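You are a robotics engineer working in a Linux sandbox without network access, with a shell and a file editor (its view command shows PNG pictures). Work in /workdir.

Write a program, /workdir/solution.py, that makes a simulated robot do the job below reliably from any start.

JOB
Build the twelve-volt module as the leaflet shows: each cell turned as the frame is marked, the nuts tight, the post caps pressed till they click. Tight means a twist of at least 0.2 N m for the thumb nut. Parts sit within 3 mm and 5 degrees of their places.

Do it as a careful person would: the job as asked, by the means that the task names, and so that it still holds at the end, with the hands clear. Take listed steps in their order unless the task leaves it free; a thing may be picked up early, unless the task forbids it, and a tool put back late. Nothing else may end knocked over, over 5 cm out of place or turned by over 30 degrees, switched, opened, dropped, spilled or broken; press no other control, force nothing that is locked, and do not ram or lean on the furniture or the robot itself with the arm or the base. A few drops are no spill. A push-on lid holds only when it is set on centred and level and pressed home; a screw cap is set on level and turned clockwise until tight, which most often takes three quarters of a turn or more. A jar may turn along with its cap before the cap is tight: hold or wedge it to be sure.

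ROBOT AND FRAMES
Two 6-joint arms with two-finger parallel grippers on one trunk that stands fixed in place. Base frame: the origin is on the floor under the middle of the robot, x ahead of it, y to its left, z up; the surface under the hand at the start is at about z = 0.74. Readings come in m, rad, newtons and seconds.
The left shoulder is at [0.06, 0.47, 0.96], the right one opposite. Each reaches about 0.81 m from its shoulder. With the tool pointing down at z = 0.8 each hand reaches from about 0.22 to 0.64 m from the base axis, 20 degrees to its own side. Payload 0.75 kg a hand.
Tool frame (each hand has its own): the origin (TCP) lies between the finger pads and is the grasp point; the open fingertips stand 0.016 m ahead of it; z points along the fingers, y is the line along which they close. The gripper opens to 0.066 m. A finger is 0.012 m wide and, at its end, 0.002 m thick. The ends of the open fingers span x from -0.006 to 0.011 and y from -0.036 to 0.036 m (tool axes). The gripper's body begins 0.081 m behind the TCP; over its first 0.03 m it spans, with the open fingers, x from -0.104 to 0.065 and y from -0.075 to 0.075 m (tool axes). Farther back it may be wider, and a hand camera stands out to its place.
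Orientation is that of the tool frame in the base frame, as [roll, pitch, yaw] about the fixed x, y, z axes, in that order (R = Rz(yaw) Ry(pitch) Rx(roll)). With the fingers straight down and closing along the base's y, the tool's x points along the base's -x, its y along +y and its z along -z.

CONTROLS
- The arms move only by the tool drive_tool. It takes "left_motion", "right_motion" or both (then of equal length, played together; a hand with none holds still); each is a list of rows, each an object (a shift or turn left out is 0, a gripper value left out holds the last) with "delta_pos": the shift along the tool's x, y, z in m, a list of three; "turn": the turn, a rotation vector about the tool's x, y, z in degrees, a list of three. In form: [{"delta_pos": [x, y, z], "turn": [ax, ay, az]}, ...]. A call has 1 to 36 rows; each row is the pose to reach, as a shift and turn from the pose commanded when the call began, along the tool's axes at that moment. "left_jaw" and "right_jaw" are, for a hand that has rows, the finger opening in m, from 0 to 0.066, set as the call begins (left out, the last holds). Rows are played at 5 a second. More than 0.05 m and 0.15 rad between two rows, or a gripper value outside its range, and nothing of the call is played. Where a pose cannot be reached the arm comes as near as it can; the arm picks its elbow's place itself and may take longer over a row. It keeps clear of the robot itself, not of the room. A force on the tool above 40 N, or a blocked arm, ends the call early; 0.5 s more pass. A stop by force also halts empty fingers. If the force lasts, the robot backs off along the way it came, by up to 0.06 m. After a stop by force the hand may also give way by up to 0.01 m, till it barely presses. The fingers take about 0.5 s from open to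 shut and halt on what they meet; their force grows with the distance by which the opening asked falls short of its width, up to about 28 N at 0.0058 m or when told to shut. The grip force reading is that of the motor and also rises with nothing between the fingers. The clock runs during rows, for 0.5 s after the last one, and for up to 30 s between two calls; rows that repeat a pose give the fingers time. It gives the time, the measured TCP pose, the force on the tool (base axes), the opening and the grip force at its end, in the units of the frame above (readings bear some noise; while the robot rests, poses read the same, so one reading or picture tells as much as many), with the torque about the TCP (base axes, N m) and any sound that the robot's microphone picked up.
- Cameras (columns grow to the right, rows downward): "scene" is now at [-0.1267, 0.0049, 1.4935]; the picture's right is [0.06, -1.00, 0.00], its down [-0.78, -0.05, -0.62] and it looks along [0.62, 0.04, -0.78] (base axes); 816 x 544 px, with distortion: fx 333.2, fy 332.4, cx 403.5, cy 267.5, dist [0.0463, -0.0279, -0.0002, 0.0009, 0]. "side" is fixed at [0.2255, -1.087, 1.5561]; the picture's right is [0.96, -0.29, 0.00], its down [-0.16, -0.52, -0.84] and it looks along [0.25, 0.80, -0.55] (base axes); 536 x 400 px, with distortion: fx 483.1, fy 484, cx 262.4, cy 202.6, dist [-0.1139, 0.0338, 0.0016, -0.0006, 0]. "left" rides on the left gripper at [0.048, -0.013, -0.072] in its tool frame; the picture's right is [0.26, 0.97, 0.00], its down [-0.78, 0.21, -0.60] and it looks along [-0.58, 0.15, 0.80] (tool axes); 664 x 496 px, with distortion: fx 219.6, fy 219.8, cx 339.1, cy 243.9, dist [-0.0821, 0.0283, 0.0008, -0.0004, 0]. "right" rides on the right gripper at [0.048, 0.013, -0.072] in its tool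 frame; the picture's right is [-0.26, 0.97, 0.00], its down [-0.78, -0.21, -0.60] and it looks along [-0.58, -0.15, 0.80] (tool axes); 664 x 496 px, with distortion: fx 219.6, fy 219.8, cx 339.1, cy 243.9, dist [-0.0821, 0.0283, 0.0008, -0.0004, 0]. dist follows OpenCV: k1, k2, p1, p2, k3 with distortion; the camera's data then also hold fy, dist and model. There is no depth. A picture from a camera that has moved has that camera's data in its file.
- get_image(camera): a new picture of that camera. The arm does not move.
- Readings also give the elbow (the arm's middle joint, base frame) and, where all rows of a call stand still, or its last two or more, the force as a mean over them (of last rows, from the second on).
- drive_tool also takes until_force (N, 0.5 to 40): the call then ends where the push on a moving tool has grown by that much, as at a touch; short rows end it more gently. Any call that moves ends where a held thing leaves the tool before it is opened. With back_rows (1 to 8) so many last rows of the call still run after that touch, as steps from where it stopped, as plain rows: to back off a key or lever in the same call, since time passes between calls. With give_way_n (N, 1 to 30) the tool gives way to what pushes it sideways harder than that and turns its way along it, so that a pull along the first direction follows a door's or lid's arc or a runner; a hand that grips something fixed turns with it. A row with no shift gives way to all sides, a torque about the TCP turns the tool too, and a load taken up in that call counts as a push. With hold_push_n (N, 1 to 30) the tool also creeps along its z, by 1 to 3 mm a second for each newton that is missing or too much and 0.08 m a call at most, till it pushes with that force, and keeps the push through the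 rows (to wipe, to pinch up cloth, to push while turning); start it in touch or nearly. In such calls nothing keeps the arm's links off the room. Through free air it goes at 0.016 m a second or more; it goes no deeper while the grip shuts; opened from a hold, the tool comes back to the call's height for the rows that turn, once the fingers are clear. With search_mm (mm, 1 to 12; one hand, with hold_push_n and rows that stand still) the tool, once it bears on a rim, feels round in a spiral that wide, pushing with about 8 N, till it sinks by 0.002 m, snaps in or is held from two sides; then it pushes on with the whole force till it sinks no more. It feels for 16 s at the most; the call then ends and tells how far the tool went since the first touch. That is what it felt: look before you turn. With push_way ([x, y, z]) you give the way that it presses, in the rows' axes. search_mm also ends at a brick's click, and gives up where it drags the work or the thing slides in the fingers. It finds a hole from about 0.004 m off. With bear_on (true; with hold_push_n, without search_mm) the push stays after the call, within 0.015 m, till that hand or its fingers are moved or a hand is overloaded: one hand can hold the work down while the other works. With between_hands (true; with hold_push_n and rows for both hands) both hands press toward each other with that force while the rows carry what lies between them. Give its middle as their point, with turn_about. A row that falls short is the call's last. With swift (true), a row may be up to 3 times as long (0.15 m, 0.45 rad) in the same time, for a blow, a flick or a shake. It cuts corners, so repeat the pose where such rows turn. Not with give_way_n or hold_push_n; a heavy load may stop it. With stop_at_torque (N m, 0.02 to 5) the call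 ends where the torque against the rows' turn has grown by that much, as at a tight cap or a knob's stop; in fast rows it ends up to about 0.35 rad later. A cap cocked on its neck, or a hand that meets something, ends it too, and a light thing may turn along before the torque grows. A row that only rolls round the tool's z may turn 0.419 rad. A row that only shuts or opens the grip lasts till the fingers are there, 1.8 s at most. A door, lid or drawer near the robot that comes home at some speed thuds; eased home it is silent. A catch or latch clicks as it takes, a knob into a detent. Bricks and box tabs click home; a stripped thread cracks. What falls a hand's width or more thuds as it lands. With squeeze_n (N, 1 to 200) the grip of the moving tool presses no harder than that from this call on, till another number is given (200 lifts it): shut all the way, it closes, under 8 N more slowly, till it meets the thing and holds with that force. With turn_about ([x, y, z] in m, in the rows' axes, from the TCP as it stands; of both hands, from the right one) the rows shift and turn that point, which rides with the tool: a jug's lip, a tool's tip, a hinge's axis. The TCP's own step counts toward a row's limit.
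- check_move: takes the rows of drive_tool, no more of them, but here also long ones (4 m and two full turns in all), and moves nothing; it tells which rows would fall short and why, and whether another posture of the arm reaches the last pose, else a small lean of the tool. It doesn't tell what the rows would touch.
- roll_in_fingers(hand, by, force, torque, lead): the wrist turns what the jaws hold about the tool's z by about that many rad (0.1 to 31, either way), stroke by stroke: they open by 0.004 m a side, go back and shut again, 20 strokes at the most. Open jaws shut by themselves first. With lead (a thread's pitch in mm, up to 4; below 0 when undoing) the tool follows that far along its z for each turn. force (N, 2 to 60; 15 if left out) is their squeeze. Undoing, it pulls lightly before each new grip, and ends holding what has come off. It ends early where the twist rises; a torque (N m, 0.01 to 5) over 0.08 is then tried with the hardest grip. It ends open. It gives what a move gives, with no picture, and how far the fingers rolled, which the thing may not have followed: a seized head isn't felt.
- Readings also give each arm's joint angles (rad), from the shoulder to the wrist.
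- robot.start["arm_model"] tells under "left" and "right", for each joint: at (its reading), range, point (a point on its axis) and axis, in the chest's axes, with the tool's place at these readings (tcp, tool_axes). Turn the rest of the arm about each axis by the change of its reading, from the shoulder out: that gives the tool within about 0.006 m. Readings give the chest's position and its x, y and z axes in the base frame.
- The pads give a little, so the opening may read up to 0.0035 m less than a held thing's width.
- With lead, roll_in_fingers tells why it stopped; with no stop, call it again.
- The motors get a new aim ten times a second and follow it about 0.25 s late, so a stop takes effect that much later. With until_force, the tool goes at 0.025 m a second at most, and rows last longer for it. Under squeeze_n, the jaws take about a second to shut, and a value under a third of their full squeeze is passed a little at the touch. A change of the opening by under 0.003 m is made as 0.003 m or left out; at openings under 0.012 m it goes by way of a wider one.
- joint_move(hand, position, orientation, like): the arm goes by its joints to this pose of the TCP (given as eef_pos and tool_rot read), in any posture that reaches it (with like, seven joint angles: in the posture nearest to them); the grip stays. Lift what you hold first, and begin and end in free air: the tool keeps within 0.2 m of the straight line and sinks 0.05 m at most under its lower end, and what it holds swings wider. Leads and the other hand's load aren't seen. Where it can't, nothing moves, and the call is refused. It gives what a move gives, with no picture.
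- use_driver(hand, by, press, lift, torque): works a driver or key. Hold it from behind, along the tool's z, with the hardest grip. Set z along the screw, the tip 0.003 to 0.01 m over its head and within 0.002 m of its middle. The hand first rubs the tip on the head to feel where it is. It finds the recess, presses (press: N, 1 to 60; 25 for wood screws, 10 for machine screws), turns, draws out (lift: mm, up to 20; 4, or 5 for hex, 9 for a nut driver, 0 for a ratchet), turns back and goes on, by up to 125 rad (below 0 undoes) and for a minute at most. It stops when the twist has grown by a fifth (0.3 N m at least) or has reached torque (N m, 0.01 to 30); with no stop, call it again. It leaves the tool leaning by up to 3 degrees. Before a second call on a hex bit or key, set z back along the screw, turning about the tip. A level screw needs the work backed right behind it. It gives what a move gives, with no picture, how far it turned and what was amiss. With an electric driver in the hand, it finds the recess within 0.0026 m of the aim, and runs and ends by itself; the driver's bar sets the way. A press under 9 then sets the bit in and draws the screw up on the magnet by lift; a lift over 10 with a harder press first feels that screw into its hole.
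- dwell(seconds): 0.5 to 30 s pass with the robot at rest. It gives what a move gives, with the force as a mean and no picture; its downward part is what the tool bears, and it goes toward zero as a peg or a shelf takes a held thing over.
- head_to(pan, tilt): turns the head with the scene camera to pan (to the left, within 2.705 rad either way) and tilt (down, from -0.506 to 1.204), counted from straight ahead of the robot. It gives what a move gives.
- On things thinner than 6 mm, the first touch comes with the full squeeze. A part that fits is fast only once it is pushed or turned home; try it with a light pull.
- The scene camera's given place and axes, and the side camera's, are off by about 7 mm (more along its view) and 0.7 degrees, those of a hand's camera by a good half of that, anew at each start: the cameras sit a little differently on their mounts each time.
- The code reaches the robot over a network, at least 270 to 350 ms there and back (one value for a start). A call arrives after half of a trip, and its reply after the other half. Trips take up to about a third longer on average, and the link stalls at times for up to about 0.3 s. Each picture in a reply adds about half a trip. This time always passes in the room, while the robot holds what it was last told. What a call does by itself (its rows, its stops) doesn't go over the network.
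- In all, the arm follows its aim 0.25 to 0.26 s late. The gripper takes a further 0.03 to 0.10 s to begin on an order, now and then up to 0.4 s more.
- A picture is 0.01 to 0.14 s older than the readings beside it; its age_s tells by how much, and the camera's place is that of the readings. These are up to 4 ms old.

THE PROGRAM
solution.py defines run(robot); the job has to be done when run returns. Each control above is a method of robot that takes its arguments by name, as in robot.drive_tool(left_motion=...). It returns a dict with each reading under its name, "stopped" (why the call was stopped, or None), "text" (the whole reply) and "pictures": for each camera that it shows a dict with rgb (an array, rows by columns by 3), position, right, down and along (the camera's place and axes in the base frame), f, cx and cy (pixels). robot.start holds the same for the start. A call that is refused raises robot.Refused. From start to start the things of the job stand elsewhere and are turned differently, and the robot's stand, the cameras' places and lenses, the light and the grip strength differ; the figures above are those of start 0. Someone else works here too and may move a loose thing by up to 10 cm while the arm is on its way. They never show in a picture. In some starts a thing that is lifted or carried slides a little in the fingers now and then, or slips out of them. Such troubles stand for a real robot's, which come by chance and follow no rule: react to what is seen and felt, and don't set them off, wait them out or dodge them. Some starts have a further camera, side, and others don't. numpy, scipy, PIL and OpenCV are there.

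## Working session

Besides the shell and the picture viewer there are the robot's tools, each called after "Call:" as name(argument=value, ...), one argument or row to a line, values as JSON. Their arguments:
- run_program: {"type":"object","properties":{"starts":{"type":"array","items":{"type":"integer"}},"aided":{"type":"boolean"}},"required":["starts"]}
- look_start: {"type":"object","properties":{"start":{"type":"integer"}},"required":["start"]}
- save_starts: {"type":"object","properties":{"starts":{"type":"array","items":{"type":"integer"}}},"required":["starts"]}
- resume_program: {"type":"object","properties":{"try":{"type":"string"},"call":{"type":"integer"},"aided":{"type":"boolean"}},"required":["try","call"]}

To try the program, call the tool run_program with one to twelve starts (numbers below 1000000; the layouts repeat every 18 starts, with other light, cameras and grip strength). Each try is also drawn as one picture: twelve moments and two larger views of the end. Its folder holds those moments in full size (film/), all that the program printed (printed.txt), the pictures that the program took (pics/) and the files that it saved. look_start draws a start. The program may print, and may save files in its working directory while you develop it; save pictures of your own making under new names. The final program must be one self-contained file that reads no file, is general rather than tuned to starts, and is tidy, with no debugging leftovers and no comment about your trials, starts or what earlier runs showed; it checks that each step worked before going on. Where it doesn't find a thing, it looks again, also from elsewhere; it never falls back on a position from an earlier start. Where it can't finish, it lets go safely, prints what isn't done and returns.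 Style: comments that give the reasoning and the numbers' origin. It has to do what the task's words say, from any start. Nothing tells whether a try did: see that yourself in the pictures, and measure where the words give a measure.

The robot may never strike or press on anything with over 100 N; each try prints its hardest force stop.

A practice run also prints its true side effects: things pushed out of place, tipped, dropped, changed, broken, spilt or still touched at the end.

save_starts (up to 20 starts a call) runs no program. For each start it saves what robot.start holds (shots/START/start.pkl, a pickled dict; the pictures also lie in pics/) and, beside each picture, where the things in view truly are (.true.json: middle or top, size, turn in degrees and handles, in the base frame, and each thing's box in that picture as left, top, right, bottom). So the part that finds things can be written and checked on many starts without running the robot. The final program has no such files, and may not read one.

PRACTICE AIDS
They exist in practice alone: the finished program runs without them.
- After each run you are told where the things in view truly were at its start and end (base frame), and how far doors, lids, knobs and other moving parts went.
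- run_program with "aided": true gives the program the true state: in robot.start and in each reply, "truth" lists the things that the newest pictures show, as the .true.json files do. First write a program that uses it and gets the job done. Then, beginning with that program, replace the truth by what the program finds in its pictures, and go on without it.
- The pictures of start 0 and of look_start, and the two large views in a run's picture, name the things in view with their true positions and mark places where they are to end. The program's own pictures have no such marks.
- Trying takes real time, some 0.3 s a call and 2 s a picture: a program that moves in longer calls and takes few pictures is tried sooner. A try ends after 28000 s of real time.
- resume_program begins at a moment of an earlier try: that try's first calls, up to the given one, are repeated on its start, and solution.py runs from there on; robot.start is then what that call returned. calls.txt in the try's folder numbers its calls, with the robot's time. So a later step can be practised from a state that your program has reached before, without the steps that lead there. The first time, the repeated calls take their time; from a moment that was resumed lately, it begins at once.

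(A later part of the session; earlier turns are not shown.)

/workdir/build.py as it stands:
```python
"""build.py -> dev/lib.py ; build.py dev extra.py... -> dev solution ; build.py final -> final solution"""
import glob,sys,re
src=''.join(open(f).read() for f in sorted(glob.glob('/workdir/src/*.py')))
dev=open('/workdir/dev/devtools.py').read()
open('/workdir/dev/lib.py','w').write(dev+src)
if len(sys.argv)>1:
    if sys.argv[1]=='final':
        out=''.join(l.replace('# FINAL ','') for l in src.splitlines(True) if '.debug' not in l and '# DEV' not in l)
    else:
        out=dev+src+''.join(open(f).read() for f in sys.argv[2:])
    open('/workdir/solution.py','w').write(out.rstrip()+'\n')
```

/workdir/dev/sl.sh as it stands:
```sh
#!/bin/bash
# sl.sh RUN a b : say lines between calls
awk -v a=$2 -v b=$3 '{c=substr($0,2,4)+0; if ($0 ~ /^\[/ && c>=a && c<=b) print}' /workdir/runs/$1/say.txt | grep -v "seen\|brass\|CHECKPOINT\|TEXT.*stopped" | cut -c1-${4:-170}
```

```bash
cd /workdir; cat src/h_job.py; cat dev/main1.py dev/full.py dev/devtools.py
```

```text
# ------------------------------------------------------------------ the job

# The parts' places on the frame, in the leaflet's order. The marked strip reads + - + - from
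# the left, and each cell has that terminal towards it, so the posts end up at the front corners.
SLOTS = (1.5 * PITCH, 0.5 * PITCH, -0.5 * PITCH, -1.5 * PITCH)
NEAR, FAR = SLOT_X - STUD_X, SLOT_X + STUD_X
LINKS = ((FAR, PITCH), (NEAR, 0), (FAR, -PITCH))
TAB = 1.5 * MM
STEPS = (
    [(kind, upright(SLOT_X, y, FLOOR, yaw)) for kind, y, yaw in
     zip(('red-post cell', 'cell', 'cell', 'black-post cell'), SLOTS, (np.pi, 0, np.pi, 0))]
    + [('link', upright(x, y, FLOOR + PAD_TOP)) for x, y in LINKS]
    + [('nut', upright(x, y + side * PITCH / 2, FLOOR + PAD_TOP + TAB)) for x, y in LINKS for side in (1, -1)]
    + [('red cap', upright(NEAR, SLOTS[0], FLOOR + PAD_TOP)), ('black cap', upright(NEAR, SLOTS[3], FLOOR + PAD_TOP))])
# How far above its seat a part first meets what guides it: the slot's rim, a stud or a post.
ENTRY = {**dict.fromkeys(CELLS, WALL_TOP - FLOOR), 'link': STUD_TOP - PAD_TOP, 'nut': STUD_TOP - PAD_TOP - TAB,
         **dict.fromkeys(('red cap', 'black cap'), POST_TOP - PAD_TOP)}
THREAD = 7 * MM             # a nut slips down its stud to this height; seven turns remain
ROUND_NUT = 0.037           # the jaws' opening that clears a nut's knob by 6 mm a side
FINGERTIP = np.array([3.4, 0, 16.4]) * MM   # the middle of the shut fingers' end


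class Job(Handling):
    """The leaflet's steps, each with its check."""

    done = 0

    def prepare(self):
        """Finds the things, and lets each hand learn its own errors on the frame."""
        self.park()
        self.robot.head_to(pan=0.0, tilt=0.87)
        self.survey()
        if not self.frame:
            raise Setback('the frame is not to be seen')
        for arm in self.arms:
            side = np.sign(arm.shoulder[1])
            # Leant back a little, the camera has plain mat behind the fingertips.
            arm.jump(hand_pose((0.36, 0.3 * side, 0.95), lean=(0, 10 * DEG, 0)))
            arm.calibrate_camera()
            # Views from three sides and slants tell the six joints' offsets apart.
            for ahead, aside, height, yaw, slant in ((-0.1, 0.08, 0.17, -35, 20), (-0.03, 0.1, 0.16, -85, 15),
                                                     (-0.13, 0.02, 0.14, 15, 25)):
                place = self.frame.place + [ahead, side * aside, height]
                place -= (place - arm.shoulder) * [1, 1, 0] * max(0, 1 - 0.68 / norm((place - arm.shoulder)[:2]))
                lean = rot_z(side * yaw * DEG) @ [0, -slant * DEG, 0]
                self.travel(arm, arm.leant_into_reach(hand_pose(place, side * yaw * DEG, lean)), jaw=WIDE)
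                self.find_frame(arm, arm.look())
            self.stand_aside(arm)
        say('offsets', self.left.offsets * 1e3, self.right.offsets * 1e3, np.sqrt(np.diag(self.belief)) * 1e3)  # DEV
        self.park()
        self.calibrate_head()
        self.survey()

    # ---- the frame

    def workable(self, T, spare):
        """Whether the left hand can stand upright over every terminal of a frame at T."""
        return all(self.left.reaches(hand_pose(apply(T, (x, y, 0.155)), -1.0), spare)
                   and lifts(self.left, 'cell', apply(T, (SLOT_X, y, 0)), spare)
                   for x in (NEAR, FAR) for y in SLOTS[::3])

    def plan_slide(self, direct):
        """A way for the frame to a workable place, and the loose things that stand in it."""
        start, plans = upright(*self.frame.place[:2], TABLE, yaw_of(self.frame.T)), []
        box = self.frame.shape
        corners = np.array(list(itertools.product(*zip(box.low, box.high))))
        others = self.things(self.frame, *self.fitted)
        cages = [apply(inv(start), apply(thing.T, thing.shape.cage))[:, :2] for thing in others]

        def gaps(places):
            moves = (places - start[:3, 3]) @ start[:3, :2]
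            return np.array([np.maximum(box.low[:2] - (cage - moves[:, None]), cage - moves[:, None] - box.high[:2]).max(2).min()
                             for cage in cages])

        wanted = np.minimum(0.02, gaps(start[None, :3, 3]) - 3 * MM)
        for x, y in itertools.product(np.arange(0.33, 0.46, 0.015), np.arange(0.16, 0.3, 0.01)):
            goal = pose(start[:3, :3], (x, y, TABLE))
            # Its right side has to leave the strip free that both hands reach.
            outline = apply(goal, corners)
            if not self.workable(goal, 0.018) or outline[:, 1].min() < 0.04 or depth_in(self.area, outline).min() < 0.012:
                continue
            for via in [[(x, start[1, 3], TABLE)]] + [[]] * direct:
                stops = np.array([start[:3, 3]] + via + [goal[:3, 3]])
                way = polyline(stops, 0.015)
                blocking = [thing for thing, tight in zip(others, gaps(way) < wanted) if tight]
                if self.tray not in blocking:
                    cost = norm(np.diff(stops, axis=0)).sum() + sum(0.3 if thing.kind in CELLS else 0.1 for thing in blocking)
                    plans.append((cost + 0.5 * abs(x - 0.38), [pose(start[:3, :3], p) for p in way], blocking))
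        if not plans:
            raise Setback('there is no way to slide the frame within reach')
        return min(plans, key=lambda plan: plan[0])[1:]

    def slide_frame(self):
        """Draws the frame to where the left hand reaches all of it; as it stands, no hand does."""
        for _ in range(24):
            if self.workable(self.frame.T, 6 * MM) and self.frame.place[1] > 0.1:
                return
            grasps = [self.plan_grasp(arm, self.frame) for arm in self.arms]
            # If the right hand has to begin, the frame comes towards the robot first.
            way, blocking = self.plan_slide(direct=grasps[0] is not None)
            # Caps would be left between the frame and the handover, and the first cell behind the frame.
            blocking = [thing for thing in self.loose if 'cap' in thing.kind and thing.place[1] < 0.1] + blocking
            blocking += [cell for cell in self.stock(STEPS[0][0]) if not lifts(self.left, cell.kind, cell.place, 6 * MM)]
            say('slide', self.frame.place * 1e3, '->', way[-1][:3, 3] * 1e3, len(way), [t.kind for t in blocking])  # DEV
            if blocking:
                self.bring_near(blocking[0], np.concatenate([apply(T, self.frame.shape.cage) for T in way]))
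                continue
            options = [(arm, grasp, list(itertools.takewhile(lambda T: arm.reaches(T @ grasp.local, 0.006), way)))
                       for arm, grasp in zip(self.arms, grasps) if grasp]
            # Taken off its middle, the frame turns as it slides: so only far enough for a better hold.
            options = [(arm, grasp, part[:5] if grasp.width < 0.01 else part) for arm, grasp, part in options]
            if not options:
                raise Setback('neither hand gets at the frame')
            self.drag(*max(options, key=lambda option: len(option[2]) - option[1].cost / 100))
        raise Setback('the frame does not come within reach')

    def drag(self, arm, grasp, way):
        say('drag', arm.name, grasp.cost, way[-1][:3, 3] * 1e3)  # DEV
        self.grip(arm, self.frame, grasp)
        goals = [T @ grasp.local for T in way[2::2] + way[-1:]]
        stopped = arm.follow(goals, pace=0.012)['stopped']
        # The soft joints trail by some centimetres under the 15 to 20 N that it takes. The
        # second pull starts from the strained arm, so it needs less than that on top.
        beyond = shifted(goals[-1], (goals[-1] - arm.tool)[:3, 3] * [0.6, 0.6, 0])
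        say('   lag', difference(goals[-1], arm.tool) * [1e3, 1e3, 1e3, 57, 57, 57], arm.width)  # DEV
        if not stopped and arm.reaches(beyond):
            arm.follow([beyond], pace=0.012)
        arm.relax()
        say('   lag', difference(goals[-1], arm.tool) * [1e3, 1e3, 1e3, 57, 57, 57], arm.width)  # DEV
        T = arm.tool @ inv(grasp.local)
        self.set_frame(upright(*T[:2, 3], TABLE, yaw_of(T)))
        self.landmark = None
        self.let_go(arm, grasp.opening, 0.08)
        self.find_frame(arm, arm.look())

    # ---- the parts

    def fetch(self, kind):
        """Ends with a part of this kind upright in the left hand."""
        for _ in range(12):
            if self.left.held:
                return
            self.look_for(kind)
            stock = sorted(self.stock(kind), key=lambda thing: norm(thing.place - self.left.shoulder))
            for thing in stock:
                grasp = self.takeable(thing, thing.level)
                if grasp:
                    say('take', kind, thing.place * 1e3)  # DEV
                    return self.take(self.left, thing, grasp, fine=True)
            self.bring_near(stock[0])
        raise Setback(f'the {kind} does not come within reach')

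    def over(self, seat, height):
        """The tool's pose that holds the part this high over its seat."""
        thing = self.left.held
        T = self.frame.T @ raised(seat, height)
        # Where the part may be turned, the jaws close along the cells, clear of the links.
        turn = wrap(yaw_of(self.frame.T) - np.pi / 2 - yaw_of(pose((T @ inv(thing.local))[:3, :3] @ DOWN)))
        if thing.shape.period:
            turn = thing.shape.period * np.round(turn / thing.shape.period)
        return T @ upright(0, 0, 0, turn) @ inv(thing.local)

    def line_up(self, seat):
        """Brings the part over its seat. Both are seen in one picture, so the arm's errors cancel."""
        arm = self.left
        entry = ENTRY[arm.held.kind]
        self.travel(arm, self.over(seat, entry + 0.03))
        for k in range(6):
            view = arm.look()
            if self.find_frame(arm, view) > 0.02:
                raise Moved('the frame stands elsewhere')
            if not self.find_held(arm, view):
                raise Setback(f'the {arm.held.kind} does not show in the hand')
            self.focus(arm, view, seat)
            goal = self.over(seat, entry + 7 * MM)
            miss = difference(arm.tool @ arm.held.local, goal @ arm.held.local)
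            say('   line up', miss * [1e3, 1e3, 1e3, 57, 57, 57])  # DEV
            if k and norm(miss[:2]) < 1.6 * MM and norm(miss[3:]) < 1.2 * DEG:
                return
            arm.move(goal, pace=0.015)

    def on_seat(self, seat):
        """The held part's pose, counted from its seat."""
        return inv(self.frame.T @ seat) @ self.left.tool @ self.left.held.local

    def lower(self, seat):
        """Lowers the part into or onto what guides it, and on until it bears."""
        arm, kind = self.left, self.left.held.kind
        entry, rest = ENTRY[kind], THREAD * (kind == 'nut')
        # No more than 7 mm past the rim at first: blocked there, the arm presses with some 10 N.
        reply = arm.follow([self.over(seat, entry - 7 * MM)], pace=0.007)
        say('   in', self.on_seat(seat)[2, 3] * 1e3, reply['left_force'], arm.width)  # DEV
        if self.on_seat(seat)[2, 3] > entry - 3.3 * MM and not reply['stopped']:
            arm.send([arm.aim] * 2, hold_push_n=8, search_mm=6)
            say('   searched', self.on_seat(seat)[2, 3] * 1e3)  # DEV
        if self.on_seat(seat)[2, 3] < entry - 3.3 * MM and kind != 'nut':
            reply = arm.follow([raised(arm.tool, -self.on_seat(seat)[2, 3] - 4 * MM)], pace=0.008)
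            say('   down', self.on_seat(seat)[2, 3] * 1e3, reply['left_force'], arm.width)  # DEV
        # One that has slipped out may well have dropped into place: the inspection tells.
        if arm.holding:
            # It may have slid or tipped in the fingers instead of going down.
            self.find_held(arm, arm.look())
            T = self.on_seat(seat)
            say('   seated', kind, T[:3, 3] * 1e3, tilt_of(T) / DEG)  # DEV
            if T[2, 3] > rest + min(5 * MM, 0.6 * (entry - rest)) or tilt_of(T) > 7 * DEG:
                raise Moved(f'the {kind} does not go down on its seat')

    def fit(self, kind, seat):
        """Sets a part on its seat and lets go of it."""
        arm = self.left
        if not self.workable(self.frame.T, 0):
            self.put_away(arm)
        if not arm.held:
            self.slide_frame()
        self.fetch(kind)
        self.line_up(seat)
        checkpoint(self, 'lined')  # DEV
        arm.clicked = False
        self.lower(seat)
        thing, arm.held = arm.held, None
        thing.local, thing.T, self.landmark = seat, self.frame.T @ seat, None
        self.fitted.append(thing)
        if arm.adrift or kind in CELLS:
            arm.relax()
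        self.let_go(arm, arm.grasp.width + 5.5 * MM)

    def inspect(self, thing, highest):
        """Checks from up to three sides that the part is in place, at most this high over its seat."""
        arm, seen = self.left, False
        for yaw in np.array([-90, -45, -125]) * DEG:
            station = self.frame.T @ hand_pose(thing.local[:3, 3] + [0, 0, thing.shape.high[2] + 0.045], yaw)
            if yaw != -90 * DEG or norm((station - arm.tool)[:3, 3]) > 0.04:
                self.travel(arm, arm.leant_into_reach(station), jaw=0.05)
            view = arm.look()
            self.find_frame(arm, view)
            T = self.find_fitted(arm, view, thing)
            if T is not None:
                off, seen = difference(T, thing.T), True
                # The task's limits: 3 mm and 5 degrees.
                if off[2] < highest and norm(off[:2]) < 3 * MM and norm(off[3:]) < 5 * DEG:
                    return
        if not seen:
            self.fitted.remove(thing)
        raise Setback(f'the {thing.kind} is not in its place')

    # ---- nuts and caps

    def round_nut(self, nut, roll, tips):
        """The tool's pose with this roll, and with the fingertips this high over the nut's seat."""
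        square = nut.T @ hand_pose((0, 0, tips + FINGERTIP[2]), -np.pi / 2)
        # The nut comes 2 mm nearer to the pads' middle than the TCP is, or it rolls out under torque.
        return square @ upright(0, 0, 0, roll - self.left.readings_for(square)[5]) @ upright(-2 * MM, 0, 0)

    def regrip(self, nut, roll, tips):
        """Opens, turns back to this roll, and sets the fingertips this high round the nut."""
        arm, goal = self.left, self.round_nut(nut, roll, tips)
        if arm.adrift:
            arm.relax()
        if arm.roll(roll, jaw=ROUND_NUT)['stopped']:
            raise Setback('the open fingers met something beside the nut')
        arm.regain_track()
        say('   regrip', (arm.tool - goal)[:3, 3] * 1e3)  # DEV
        if norm((goal - arm.tool)[:3, 3]) > 1.8 * MM:
            arm.move(goal, within=1.5 * MM, pace=0.01)
            arm.relax()
        if norm((goal - arm.tool)[:3, 3]) > 2.5 * MM:
            raise Setback('the hand does not settle round the nut')

    def twist(self, nut, roll, **options):
        """Turns the nut until the wrist has this roll; returns the torque, and whether that ended it."""
        arm = self.left
        before = arm.angles[5]
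        reply = arm.roll(roll, **options)
        say('   turn', arm.angles[5], reply['left_moment'][2], arm.width, reply['left_gripper_force'])  # DEV
        if not 0.021 < arm.width < 0.026 or 'torque' not in (reply['stopped'] or 'torque'):
            raise Setback('the fingers lost the nut')
        nut.turned += arm.angles[5] - before
        return reply['left_moment'][2], bool(reply['stopped'])

    def tighten(self, nut):
        """Runs a nut down stroke by stroke, and twists it until the wrist's torque shows it tight."""
        arm = self.left
        middle = arm.readings_for(nut.T @ hand_pose((0, 0, 0.03), -np.pi / 2))[5]
        self.travel(arm, self.round_nut(nut, middle, 0.032), jaw=ROUND_NUT)
        # The torque reading holds the joint's own friction, some 0.06 N m; free strokes show it.
        roll, running = middle, [0.06]
        # For the first four turns the knob stands so high that the fingertips can pass over the
        # link's sleeve, 12.5 mm above the seat. A light grip, some 12 N, does for these.
        while nut.turned < 3.2 * 2 * np.pi:
            self.regrip(nut, roll, 15.5 * MM)
            running.append(self.twist(nut, 2.8, jaw=0.0215)[0])
            roll = -2.8
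        # From then on they have to stay beside the sleeve: 0.6 rad to either side.
        for _ in range(44):
            self.regrip(nut, middle - 0.6, 10 * MM)
            torque, stopped = self.twist(nut, middle + 0.6, step=0.25, jaw=0, stop_at_torque=0.2)
            if not stopped:
                running.append(torque)
                continue
            # The 0.2 N m that are asked, and twice the reading's noise on top. Small steps,
            # since the knob's ribs let the torque rise and fall.
            self.regrip(nut, middle - 0.6, 10 * MM)
            arm.jaws(0)
            while arm.aim[5] < middle + 0.3:
                if self.twist(nut, arm.aim[5] + 0.06)[0] - np.median(running) > 0.26:
                    say('   tight', np.median(running), len(running), nut.turned)  # DEV
                    return self.let_go(arm, arm.width + 5.5 * MM)
        raise Setback('the nut does not come tight')

    def press(self, cap):
        """Presses on the cap with shut fingers, harder and harder until it has clicked."""
        arm = self.left
        top = cap.T @ hand_pose((0, 0, cap.shape.high[2]), -np.pi / 2) @ pose(p=-FINGERTIP)
        self.travel(arm, raised(top, 0.014), jaw=0, within=1.5 * MM)
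        arm.follow([raised(top, 2 * MM)], pace=0.006)
        for force in (14, 22, 30):
            reply = arm.send([arm.aim] * 18, hold_push_n=force)
            say('   press', force, reply['left_force'], difference(arm.tool, top)[:3] * 1e3)  # DEV
            if arm.clicked:
                return self.travel(arm, raised(top, 0.035), jaw=0.035)
        raise Setback(f'the {cap.kind} does not click')

    # ---- all of it

    def step(self, number):
        """One step of the leaflet, taken up wherever an earlier attempt left it."""
        kind, seat = STEPS[number]
        if len(self.fitted) == number:
            self.fit(kind, seat)
        thing = self.fitted[number]
        fasten = self.tighten if kind == 'nut' else self.press if 'cap' in kind else None
        if fasten:
            self.inspect(thing, THREAD + 4.5 * MM)
            before = thing.place
            fasten(thing)
        self.inspect(thing, 4.5 * MM)
        # A finger that has shoved the whole module feels much like a tight nut.
        if fasten and norm((thing.place - before)[:2]) > 5 * MM:
            raise Moved('the module has shifted under the hand')

    def put_away(self, arm):
        """Stands what the hand holds on the mat: on a handy spot, or else where it came from."""
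        if arm.holding:
            spot = self.free_spot(arm, arm.held, arm.grasp, NOTHING)
            self.set_down(arm, arm.held.level if spot is None else spot)
        arm.held = None

    def withdraw(self):
        """Empties the hands and takes them out of the way."""
        for arm in self.arms:
            self.put_away(arm)
            if arm.tool[2, 3] < 0.92:
                arm.relax()
                self.let_go(arm, arm.width + 5 * MM, 0.05)
        self.park()

    def attempt(self, action, *details):
        """Tries an action until it works, ten times at most, finding all things anew in between."""
        setback = None
        for count in range(10):
            try:
                # What was merely moved has just been seen in its new place.
                if setback and (self.right.held or count % 3 == 0 or not isinstance(setback, Moved)):
                    self.withdraw()
                    self.survey()
                return action(*details)
            except (Setback, self.robot.Refused, np.linalg.LinAlgError) as trouble:
                say('SETBACK', repr(trouble))  # DEV
                checkpoint(self, 'setback')  # DEV
                setback = trouble
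        raise Setback(str(setback))

    def build(self):
        """Does the job, or as much of it as it can, and ends with the hands empty and clear."""
        try:
            if not self.done: self.attempt(self.prepare)  # DEV
            # FINAL self.attempt(self.prepare)
            while self.done < len(STEPS):
                self.attempt(self.step, self.done)
                self.done += 1
                checkpoint(self, 'step')  # DEV
            print('The module is built.')
        except Setback as trouble:
            print(f'Not done, since {trouble}:', ', '.join(kind for kind, _ in STEPS[self.done:]))
        try:
            self.withdraw()
        except (Setback, self.robot.Refused) as trouble:
            print(f'The hands are not clear, since {trouble}.')


def run(robot):
    Job(robot).build()
def snapshot(job):
    th=job.things()+[a.held for a in job.arms if a.held]
    ix=lambda t: None if t is None else th.index(t)
    return dict(things=[dict(t.__dict__) for t in th], frame=ix(job.frame), tray=ix(job.tray), loose=[ix(t) for t in job.loose], fitted=[ix(t) for t in job.fitted],
        job={k:v for k,v in job.__dict__.items() if k not in('robot','left','right','arms','frame','tray','loose','fitted')},
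        arms=[({k:(v.__dict__ if k=='grasp' and v else v) for k,v in a.__dict__.items() if k not in('robot','held','partner')},ix(a.held)) for a in job.arms], call=CALLS[0])
def restore(robot,d):
    job=Job.__new__(Job); job.robot=robot; job.__dict__.update(d['job']); th=[]; job.__dict__.setdefault('ghosts',[]); job.__dict__.setdefault('head_error',pose(p=d['job'].get('scene_shift',np.zeros(3)))); job.__dict__.setdefault('done',len(d['fitted']))
    for t in d['things']: x=Thing.__new__(Thing); x.__dict__.update(t); th.append(x); x.__dict__.setdefault('turned',0.0); x.__dict__.setdefault('floor','tray' if x.kind=='nut' and x.place[1]<-.03 else 'mat')
    g=lambda i: None if i is None else th[i]
    job.frame,job.tray,job.loose,job.fitted=g(d['frame']),g(d['tray']),[g(i) for i in d['loose']],[g(i) for i in d['fitted']]; arms=[]
    for a,h in d['arms']: x=Arm.__new__(Arm); x.__dict__.update(a); x.robot=robot; x.held=g(h); x.__dict__.setdefault('clicked',False); x.__dict__.setdefault('gripped',x.held and x.held.local); x.__dict__.setdefault('grasp',None); arms.append(x)
    for x in arms:
        if x.grasp: g=Grasp.__new__(Grasp); g.__dict__.update(x.grasp); x.grasp=g
    job.left,job.right=job.arms=tuple(arms); job.left.partner,job.right.partner=job.right,job.left; CALLS[0]=d['call']
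    return job
def checkpoint(job,tag):
    if not SAY[0]: return
    pickle.dump(snapshot(job),open('ck_%d.pkl'%CALLS[0],'wb')); say('CHECKPOINT',tag,len(job.fitted))
def truth_now(job,kinds=None):
    return [(t['name'][:9],t['centre'],t['yaw'],t['tilt']) for t in job.robot.truth or [] if not kinds or any(k in t['name'] for k in kinds)]
RESUME=None
def harness(robot,body):
    import base64,zlib
    SAY[0]=open('say.txt','w'); spy=Spy(robot)
    try:
        job=restore(spy,pickle.loads(zlib.decompress(base64.b64decode(RESUME)))) if RESUME else Job(spy)
        if RESUME and 'left_eef_pos' in robot.start:
            for a in job.arms: a.note(robot.start)
        body(job); print('ended well at',CLOCK[0],CALLS[0])
    except BaseException as e:
        say(traceback.format_exc()); print('FAILED',repr(e)[:200],CLOCK[0],CALLS[0])
    dump()
def run(robot): harness(robot,Job.build)
# ---- development harness (prepended in dev builds only)
import pickle, time, os, sys, traceback
import numpy as np
np.set_printoptions(precision=2, suppress=True, linewidth=200)
LOG, CALLS, CLOCK, REPLIES = [], [0], [0.0], []
SAY = [None]
def say(*a):
    line = '[%3d %6.1f] ' % (CALLS[0], CLOCK[0]) + ' '.join(('%.3f' % x if isinstance(x, float) else str(x)) for x in a)
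    if SAY[0]: SAY[0].write(line + '\n'); SAY[0].flush()
    else: print(line)
class Spy:
    """Wraps the robot: counts calls, records replies."""
    def __init__(self, robot):
        self._robot, self.start, self.Refused = robot, robot.start, robot.Refused
        self.truth = robot.start.get('truth'); self.cpu = time.process_time()
    def __getattr__(self, name):
        if name.startswith('_'): raise AttributeError(name)
        f = getattr(self._robot, name)
        def call(**kw):
            think = time.process_time() - self.cpu
            r = f(**kw); CALLS[0] += 1; CLOCK[0] = r.get('time', CLOCK[0])
            slim = {k: v for k, v in r.items() if k not in ('pictures',)}
            slim['pictures'] = {c: {k: v for k, v in p.items() if k != 'rgb'} for c, p in (r.get('pictures') or {}).items()}
            REPLIES.append(dict(call=CALLS[0], name=name, kw=kw, reply=slim, think=think))
            if r.get('truth') and name == 'get_image': self.truth = r['truth']
            if r.get('stopped'): say('STOPPED', name, r['stopped'])
            extra = [l for l in r['text'].split('\n') if name != 'get_image' and not l.startswith(('time:', 'left_', 'right_', 'chest', 'head pan', 'left joints', 'right joints', 'truth', 'stops so far'))]
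            if extra: say('TEXT', name, ' | '.join(extra)[:700])
            self.cpu = time.process_time()
            return r
        return call
    def __getstate__(self): return {}
def dump():
    pickle.dump(dict(log=LOG, replies=REPLIES), open('log.pkl', 'wb'))
def names(bodies):
    n={id(s):k for k,s in SHAPES.items()}
    return [(n[id(s)],T) for s,T in bodies]
```

```bash
cd /workdir/dev; ./sl.sh 024_start10 318 390 210 | head -120; cat ev.py; cat mk.py
```

```text
[318  654.9] take link [321.39 -18.6  740.  ]
[321  665.2]    direct link 0.914 105 [ 0.18 -1.11  0.43  0.08 -0.09  0.06]
[323  667.5]    direct link 0.933 105 [ 0.    0.41 -0.66 -0.08  0.   -0.03]
[325  671.1]    at grasp link [-0.17 -0.31  0.24 -0.17 -0.01 -0.03]
[326  672.6]    shut 0.018 32.900
[327  675.2] STOPPED drive_tool stopped in row 8 (left hand): the held thing left the tool; the commanded pose is now the measured one
[327  675.2] SETBACK Setback('the left arm stopped: stopped in row 8 (left hand): the held thing left the tool; the commanded pose is now the measured one')
[336  691.6] carry link left 20 [515.61 232.94 740.  ] -> [320. 400. 740.]
[338  698.9]    direct link 0.000 103 [-0.58  1.74 -0.1   0.    0.   -0.05]
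[344  708.2] take link [313.32  12.26 740.  ]
[346  717.6]    direct link 0.410 105 [-1.77 -0.5   4.91 -0.61 -0.2  -0.11]
[346  717.6]    spot 0.030 0.592 0.724 105 [-11.11  -6.49   8.25  -0.53   0.14  -0.46]
[346  717.6]    spot 0.030 0.326 0.419 105 [-1.72 -0.46  5.03 -0.6  -0.21 -0.12]
[346  717.6]    spot 0.030 0.194 0.336 107 [ 9.91  7.34 -0.38 -0.43  0.58 -0.46]
[346  717.6]    spot 0.030 0.368 0.505 103 [-16.78 -10.69  -0.6   -0.04  -0.77   0.11]
[348  720.0]    direct link 0.714 105 [-0.01  0.71  1.18  0.22 -0.17  0.06]
[349  722.1]    at grasp link [ 0.29  0.1   0.21  0.09 -0.12  0.2 ]
[350  723.6]    shut 0.018 33.400
[352  727.3]    direct frame 0.697 485 [ 0.42 -1.63 -0.56 -0.03 -0.    0.37]
[352  727.3]    held link 0.725 80 [ 1.25  0.09 -1.44 -0.05 -0.08 -0.04]
[352  727.3]    focus 0.814 220 [-0.21  0.65  0.41]
[352  727.3]    line up [-0.97 -0.91 25.31  0.04  0.03 -0.94]
[354  729.7]    direct frame 0.688 401 [ 0.47  0.12 -0.53  0.45 -0.06 -0.31]
[354  729.7]    held link 0.671 79 [ 0.67 -0.41 -1.7   0.22  1.61 -0.37]
[354  729.7]    focus 0.768 194 [0.   0.85 0.66]
[354  729.7]    line up [0.36 0.28 0.4  1.28 0.16 0.4 ]
[356  732.2]    direct frame 0.693 381 [ 0.18 -0.46 -0.27  0.26 -0.09 -0.33]
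[356  732.2]    held link 0.696 79 [-0.38  0.22  1.2  -0.36 -1.32  0.13]
[356  732.2]    focus 0.734 199 [0.14 0.91 0.79]
[356  732.2]    line up [-0.35 -2.45 -2.51 -1.21  0.03 -0.28]
[358  734.8]    direct frame 0.707 417 [ 0.25  0.15 -0.17  0.35  0.08 -0.36]
[358  734.8]    held link 0.692 78 [ 0.29 -0.17 -0.88  0.2   1.11 -0.11]
[358  734.8]    focus 0.758 194 [0.1  0.88 0.7 ]
[358  734.8]    line up [ 0.02 -0.07  1.35  1.17 -0.07 -0.09]
[359  737.7]    in 9.292 [2.7, -1.9, 11.0] 0.018
[360  739.3]    down 6.613 [-2.1, 2.9, 20.7] 0.018
[361  739.3]    held link 0.726 73 [ 0.47 -0.09 -3.41 -0.21 -7.04 -0.24]
[361  739.3]    seated link [1.23 0.99 9.88] 7.060
[361  739.3] SETBACK Moved('the link does not go down on its seat')
[363  742.0]    direct frame 0.690 471 [ 0.5  -0.05 -0.55  0.01  0.37 -0.33]
[363  742.0]    held link 0.765 81 [-0.56  0.39  2.37 -0.22 -3.21  0.68]
[363  742.0]    focus 0.777 206 [-0.24  0.61  0.71]
[363  742.0]    line up [ 0.4  -0.17 20.84 -3.17  0.2  -0.35]
[365  744.2]    direct frame 0.624 425 [ 0.19  0.12 -0.94  0.42 -0.03 -0.01]
[365  744.2]    held link 0.625 80 [ 0.13 -0.13 -0.43  0.04  0.36  0.09]
[365  744.2]    focus 0.785 186 [-0.08  0.59  1.06]
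[365  744.2]    line up [ 1.58 -0.8   0.51  0.16  0.35 -0.13]
[367  746.8]    direct frame 0.588 410 [-0.46 -0.89 -0.99 -0.07  0.23 -0.2 ]
[367  746.8]    held link 0.650 80 [-0.1   0.1   0.17  0.11 -0.27 -0.02]
[367  746.8]    focus 0.742 186 [-0.06  0.72  1.01]
[367  746.8]    line up [ 0.78 -0.24 -2.08  0.22 -0.08  0.05]
[368  749.6]    in 7.855 [3.0, -3.5, 9.1] 0.018
[369  751.0]    down 7.073 [2.5, -3.7, 19.4] 0.018
[370  751.0]    held link 0.667 75 [ 0.23  0.04 -0.48 -0.31  0.13 -0.03]
[370  751.0]    seated link [ 0.94 -0.84  7.31] 0.752
[370  751.0] SETBACK Moved('the link does not go down on its seat')
[372  753.7]    direct frame 0.723 484 [ 0.59 -0.64 -0.31  0.16  0.18 -0.26]
[372  753.7]    held link 0.688 80 [-0.02 -0.01  0.24  0.13  0.2   0.14]
[372  753.7]    focus 0.793 188 [-0.16  0.75  0.82]
[372  753.7]    line up [-0.9   0.71 22.67  0.04  0.16 -0.27]
[374  756.4]    direct frame 0.615 418 [-0.2   0.16 -0.91  0.16  0.02 -0.19]
[374  756.4]    held link 0.592 76 [ 0.24 -0.3  -1.34  0.27  1.74 -0.19]
[374  756.4]    focus 0.740 181 [0.07 0.85 0.91]
[374  756.4]    line up [ 0.34  0.54 -1.84  2.04  0.14  0.34]
[376  758.9]    direct frame 0.607 394 [-0.04 -0.34 -0.91  0.36  0.05 -0.31]
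[376  758.9]    held link 0.646 79 [-0.15  0.18  0.6   0.   -0.59 -0.13]
[376  758.9]    focus 0.771 175 [-0.07  0.64  0.66]
[376  758.9]    line up [ 0.96  0.36 -2.05 -0.65  0.22  0.18]
[377  761.7]    in 8.547 [2.8, -2.2, 11.7] 0.018
[378  763.1]    down 7.059 [2.2, -2.2, 21.1] 0.018
[379  763.1]    held link 0.635 74 [ 1.98 -0.7  -6.37  0.36  7.47 -0.11]
[379  763.1]    seated link [ 0.21 -0.1  13.67] 7.400
[379  763.1] SETBACK Moved('the link does not go down on its seat')
[381  770.6]    held link 0.734 79 [-1.71  0.87  5.68 -0.44 -7.15  0.37]
[382  772.9]    set down link [ 4.51 -0.55  8.16 -0.22 -1.27 -0.5 ]
[383  774.0] STOPPED drive_tool stopped in row 1 (left hand): the force on the tool passed its limit at 52 N (the readings are from after the stop); the commanded pose is now the measured one
"""ev.py RUNPREFIX : notable events per start"""
import sys,glob,re
for d in sorted(glob.glob(f'/workdir/runs/{sys.argv[1]}*'),key=lambda d:(d.split('_start')[0],int(d.split('start')[-1]))):
    L=open(d+'/say.txt').read().split('\n'); out=[]; ctx=''
    for l in L:
        m=re.match(r'\[ *(\d+) +[\d.]+\] +(.*)',l)
        if not m: continue
        c,t=m.groups()
        if t.startswith(('take','carry','draw ','drag')): ctx=re.sub(r' *[\[\d].*','',t)
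        if t.startswith('STOPPED') and 'torque grew' not in t and 'it sank' not in t: out.append(f'{c} {ctx}: '+re.sub(r'STOPPED drive_tool stopped in |\(the readings.*|; the commanded.*','',t))
        elif t.startswith('SETBACK'): out.append(f'{c} {ctx}: {t[8:110]}')
        elif t.startswith('searched'): out.append(f'{c} {ctx[5:]} {t[:13]}')
        elif t.startswith('TEXT') and 'heard' in t and 'snap' not in t: out.append(f'{c} {ctx}: '+re.search(r'heard: [^|]*',t).group(0))
        elif t.startswith('NOTE'): out.append(f'{c} {t[5:120]}')
    print(d.split('/')[-1],'|',' | '.join(out),'|',open(d+'/printed.txt').read().strip().split('\n')[-1][:80] if len(sys.argv)>2 else '')
"""mk.py RUN CKCALL body.py [aimcall]: dev solution that resumes from a checkpoint (embedded)."""
import sys,pickle,base64,subprocess,zlib
run,ck,body=sys.argv[1:4]
d=pickle.load(open(f'/workdir/runs/{run}/ck_{ck}.pkl','rb'))
if len(sys.argv)>4:
    c=int(sys.argv[4]); L=pickle.load(open(f'/workdir/runs/{run}/log.pkl','rb'))['log']
    for k,n in enumerate(('left','right')):
        f=[l for l in L if l['what']=='follow' and l['arm']==n and l['call']<=c]
        if f: d['arms'][k][0]['aim']=f[-1]['aim']
    d['call']=c
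open('/tmp/ck.py','w').write('\nRESUME=%r\n'%base64.b64encode(zlib.compress(pickle.dumps(d))).decode())
subprocess.run(['python3','/workdir/build.py','dev','/workdir/dev/main1.py','/tmp/ck.py',body])
```

```bash
cd /workdir; python3 build.py dev dev/main1.py dev/full.py; python3 -m py_compile solution.py && echo ok
```

```text
ok
```

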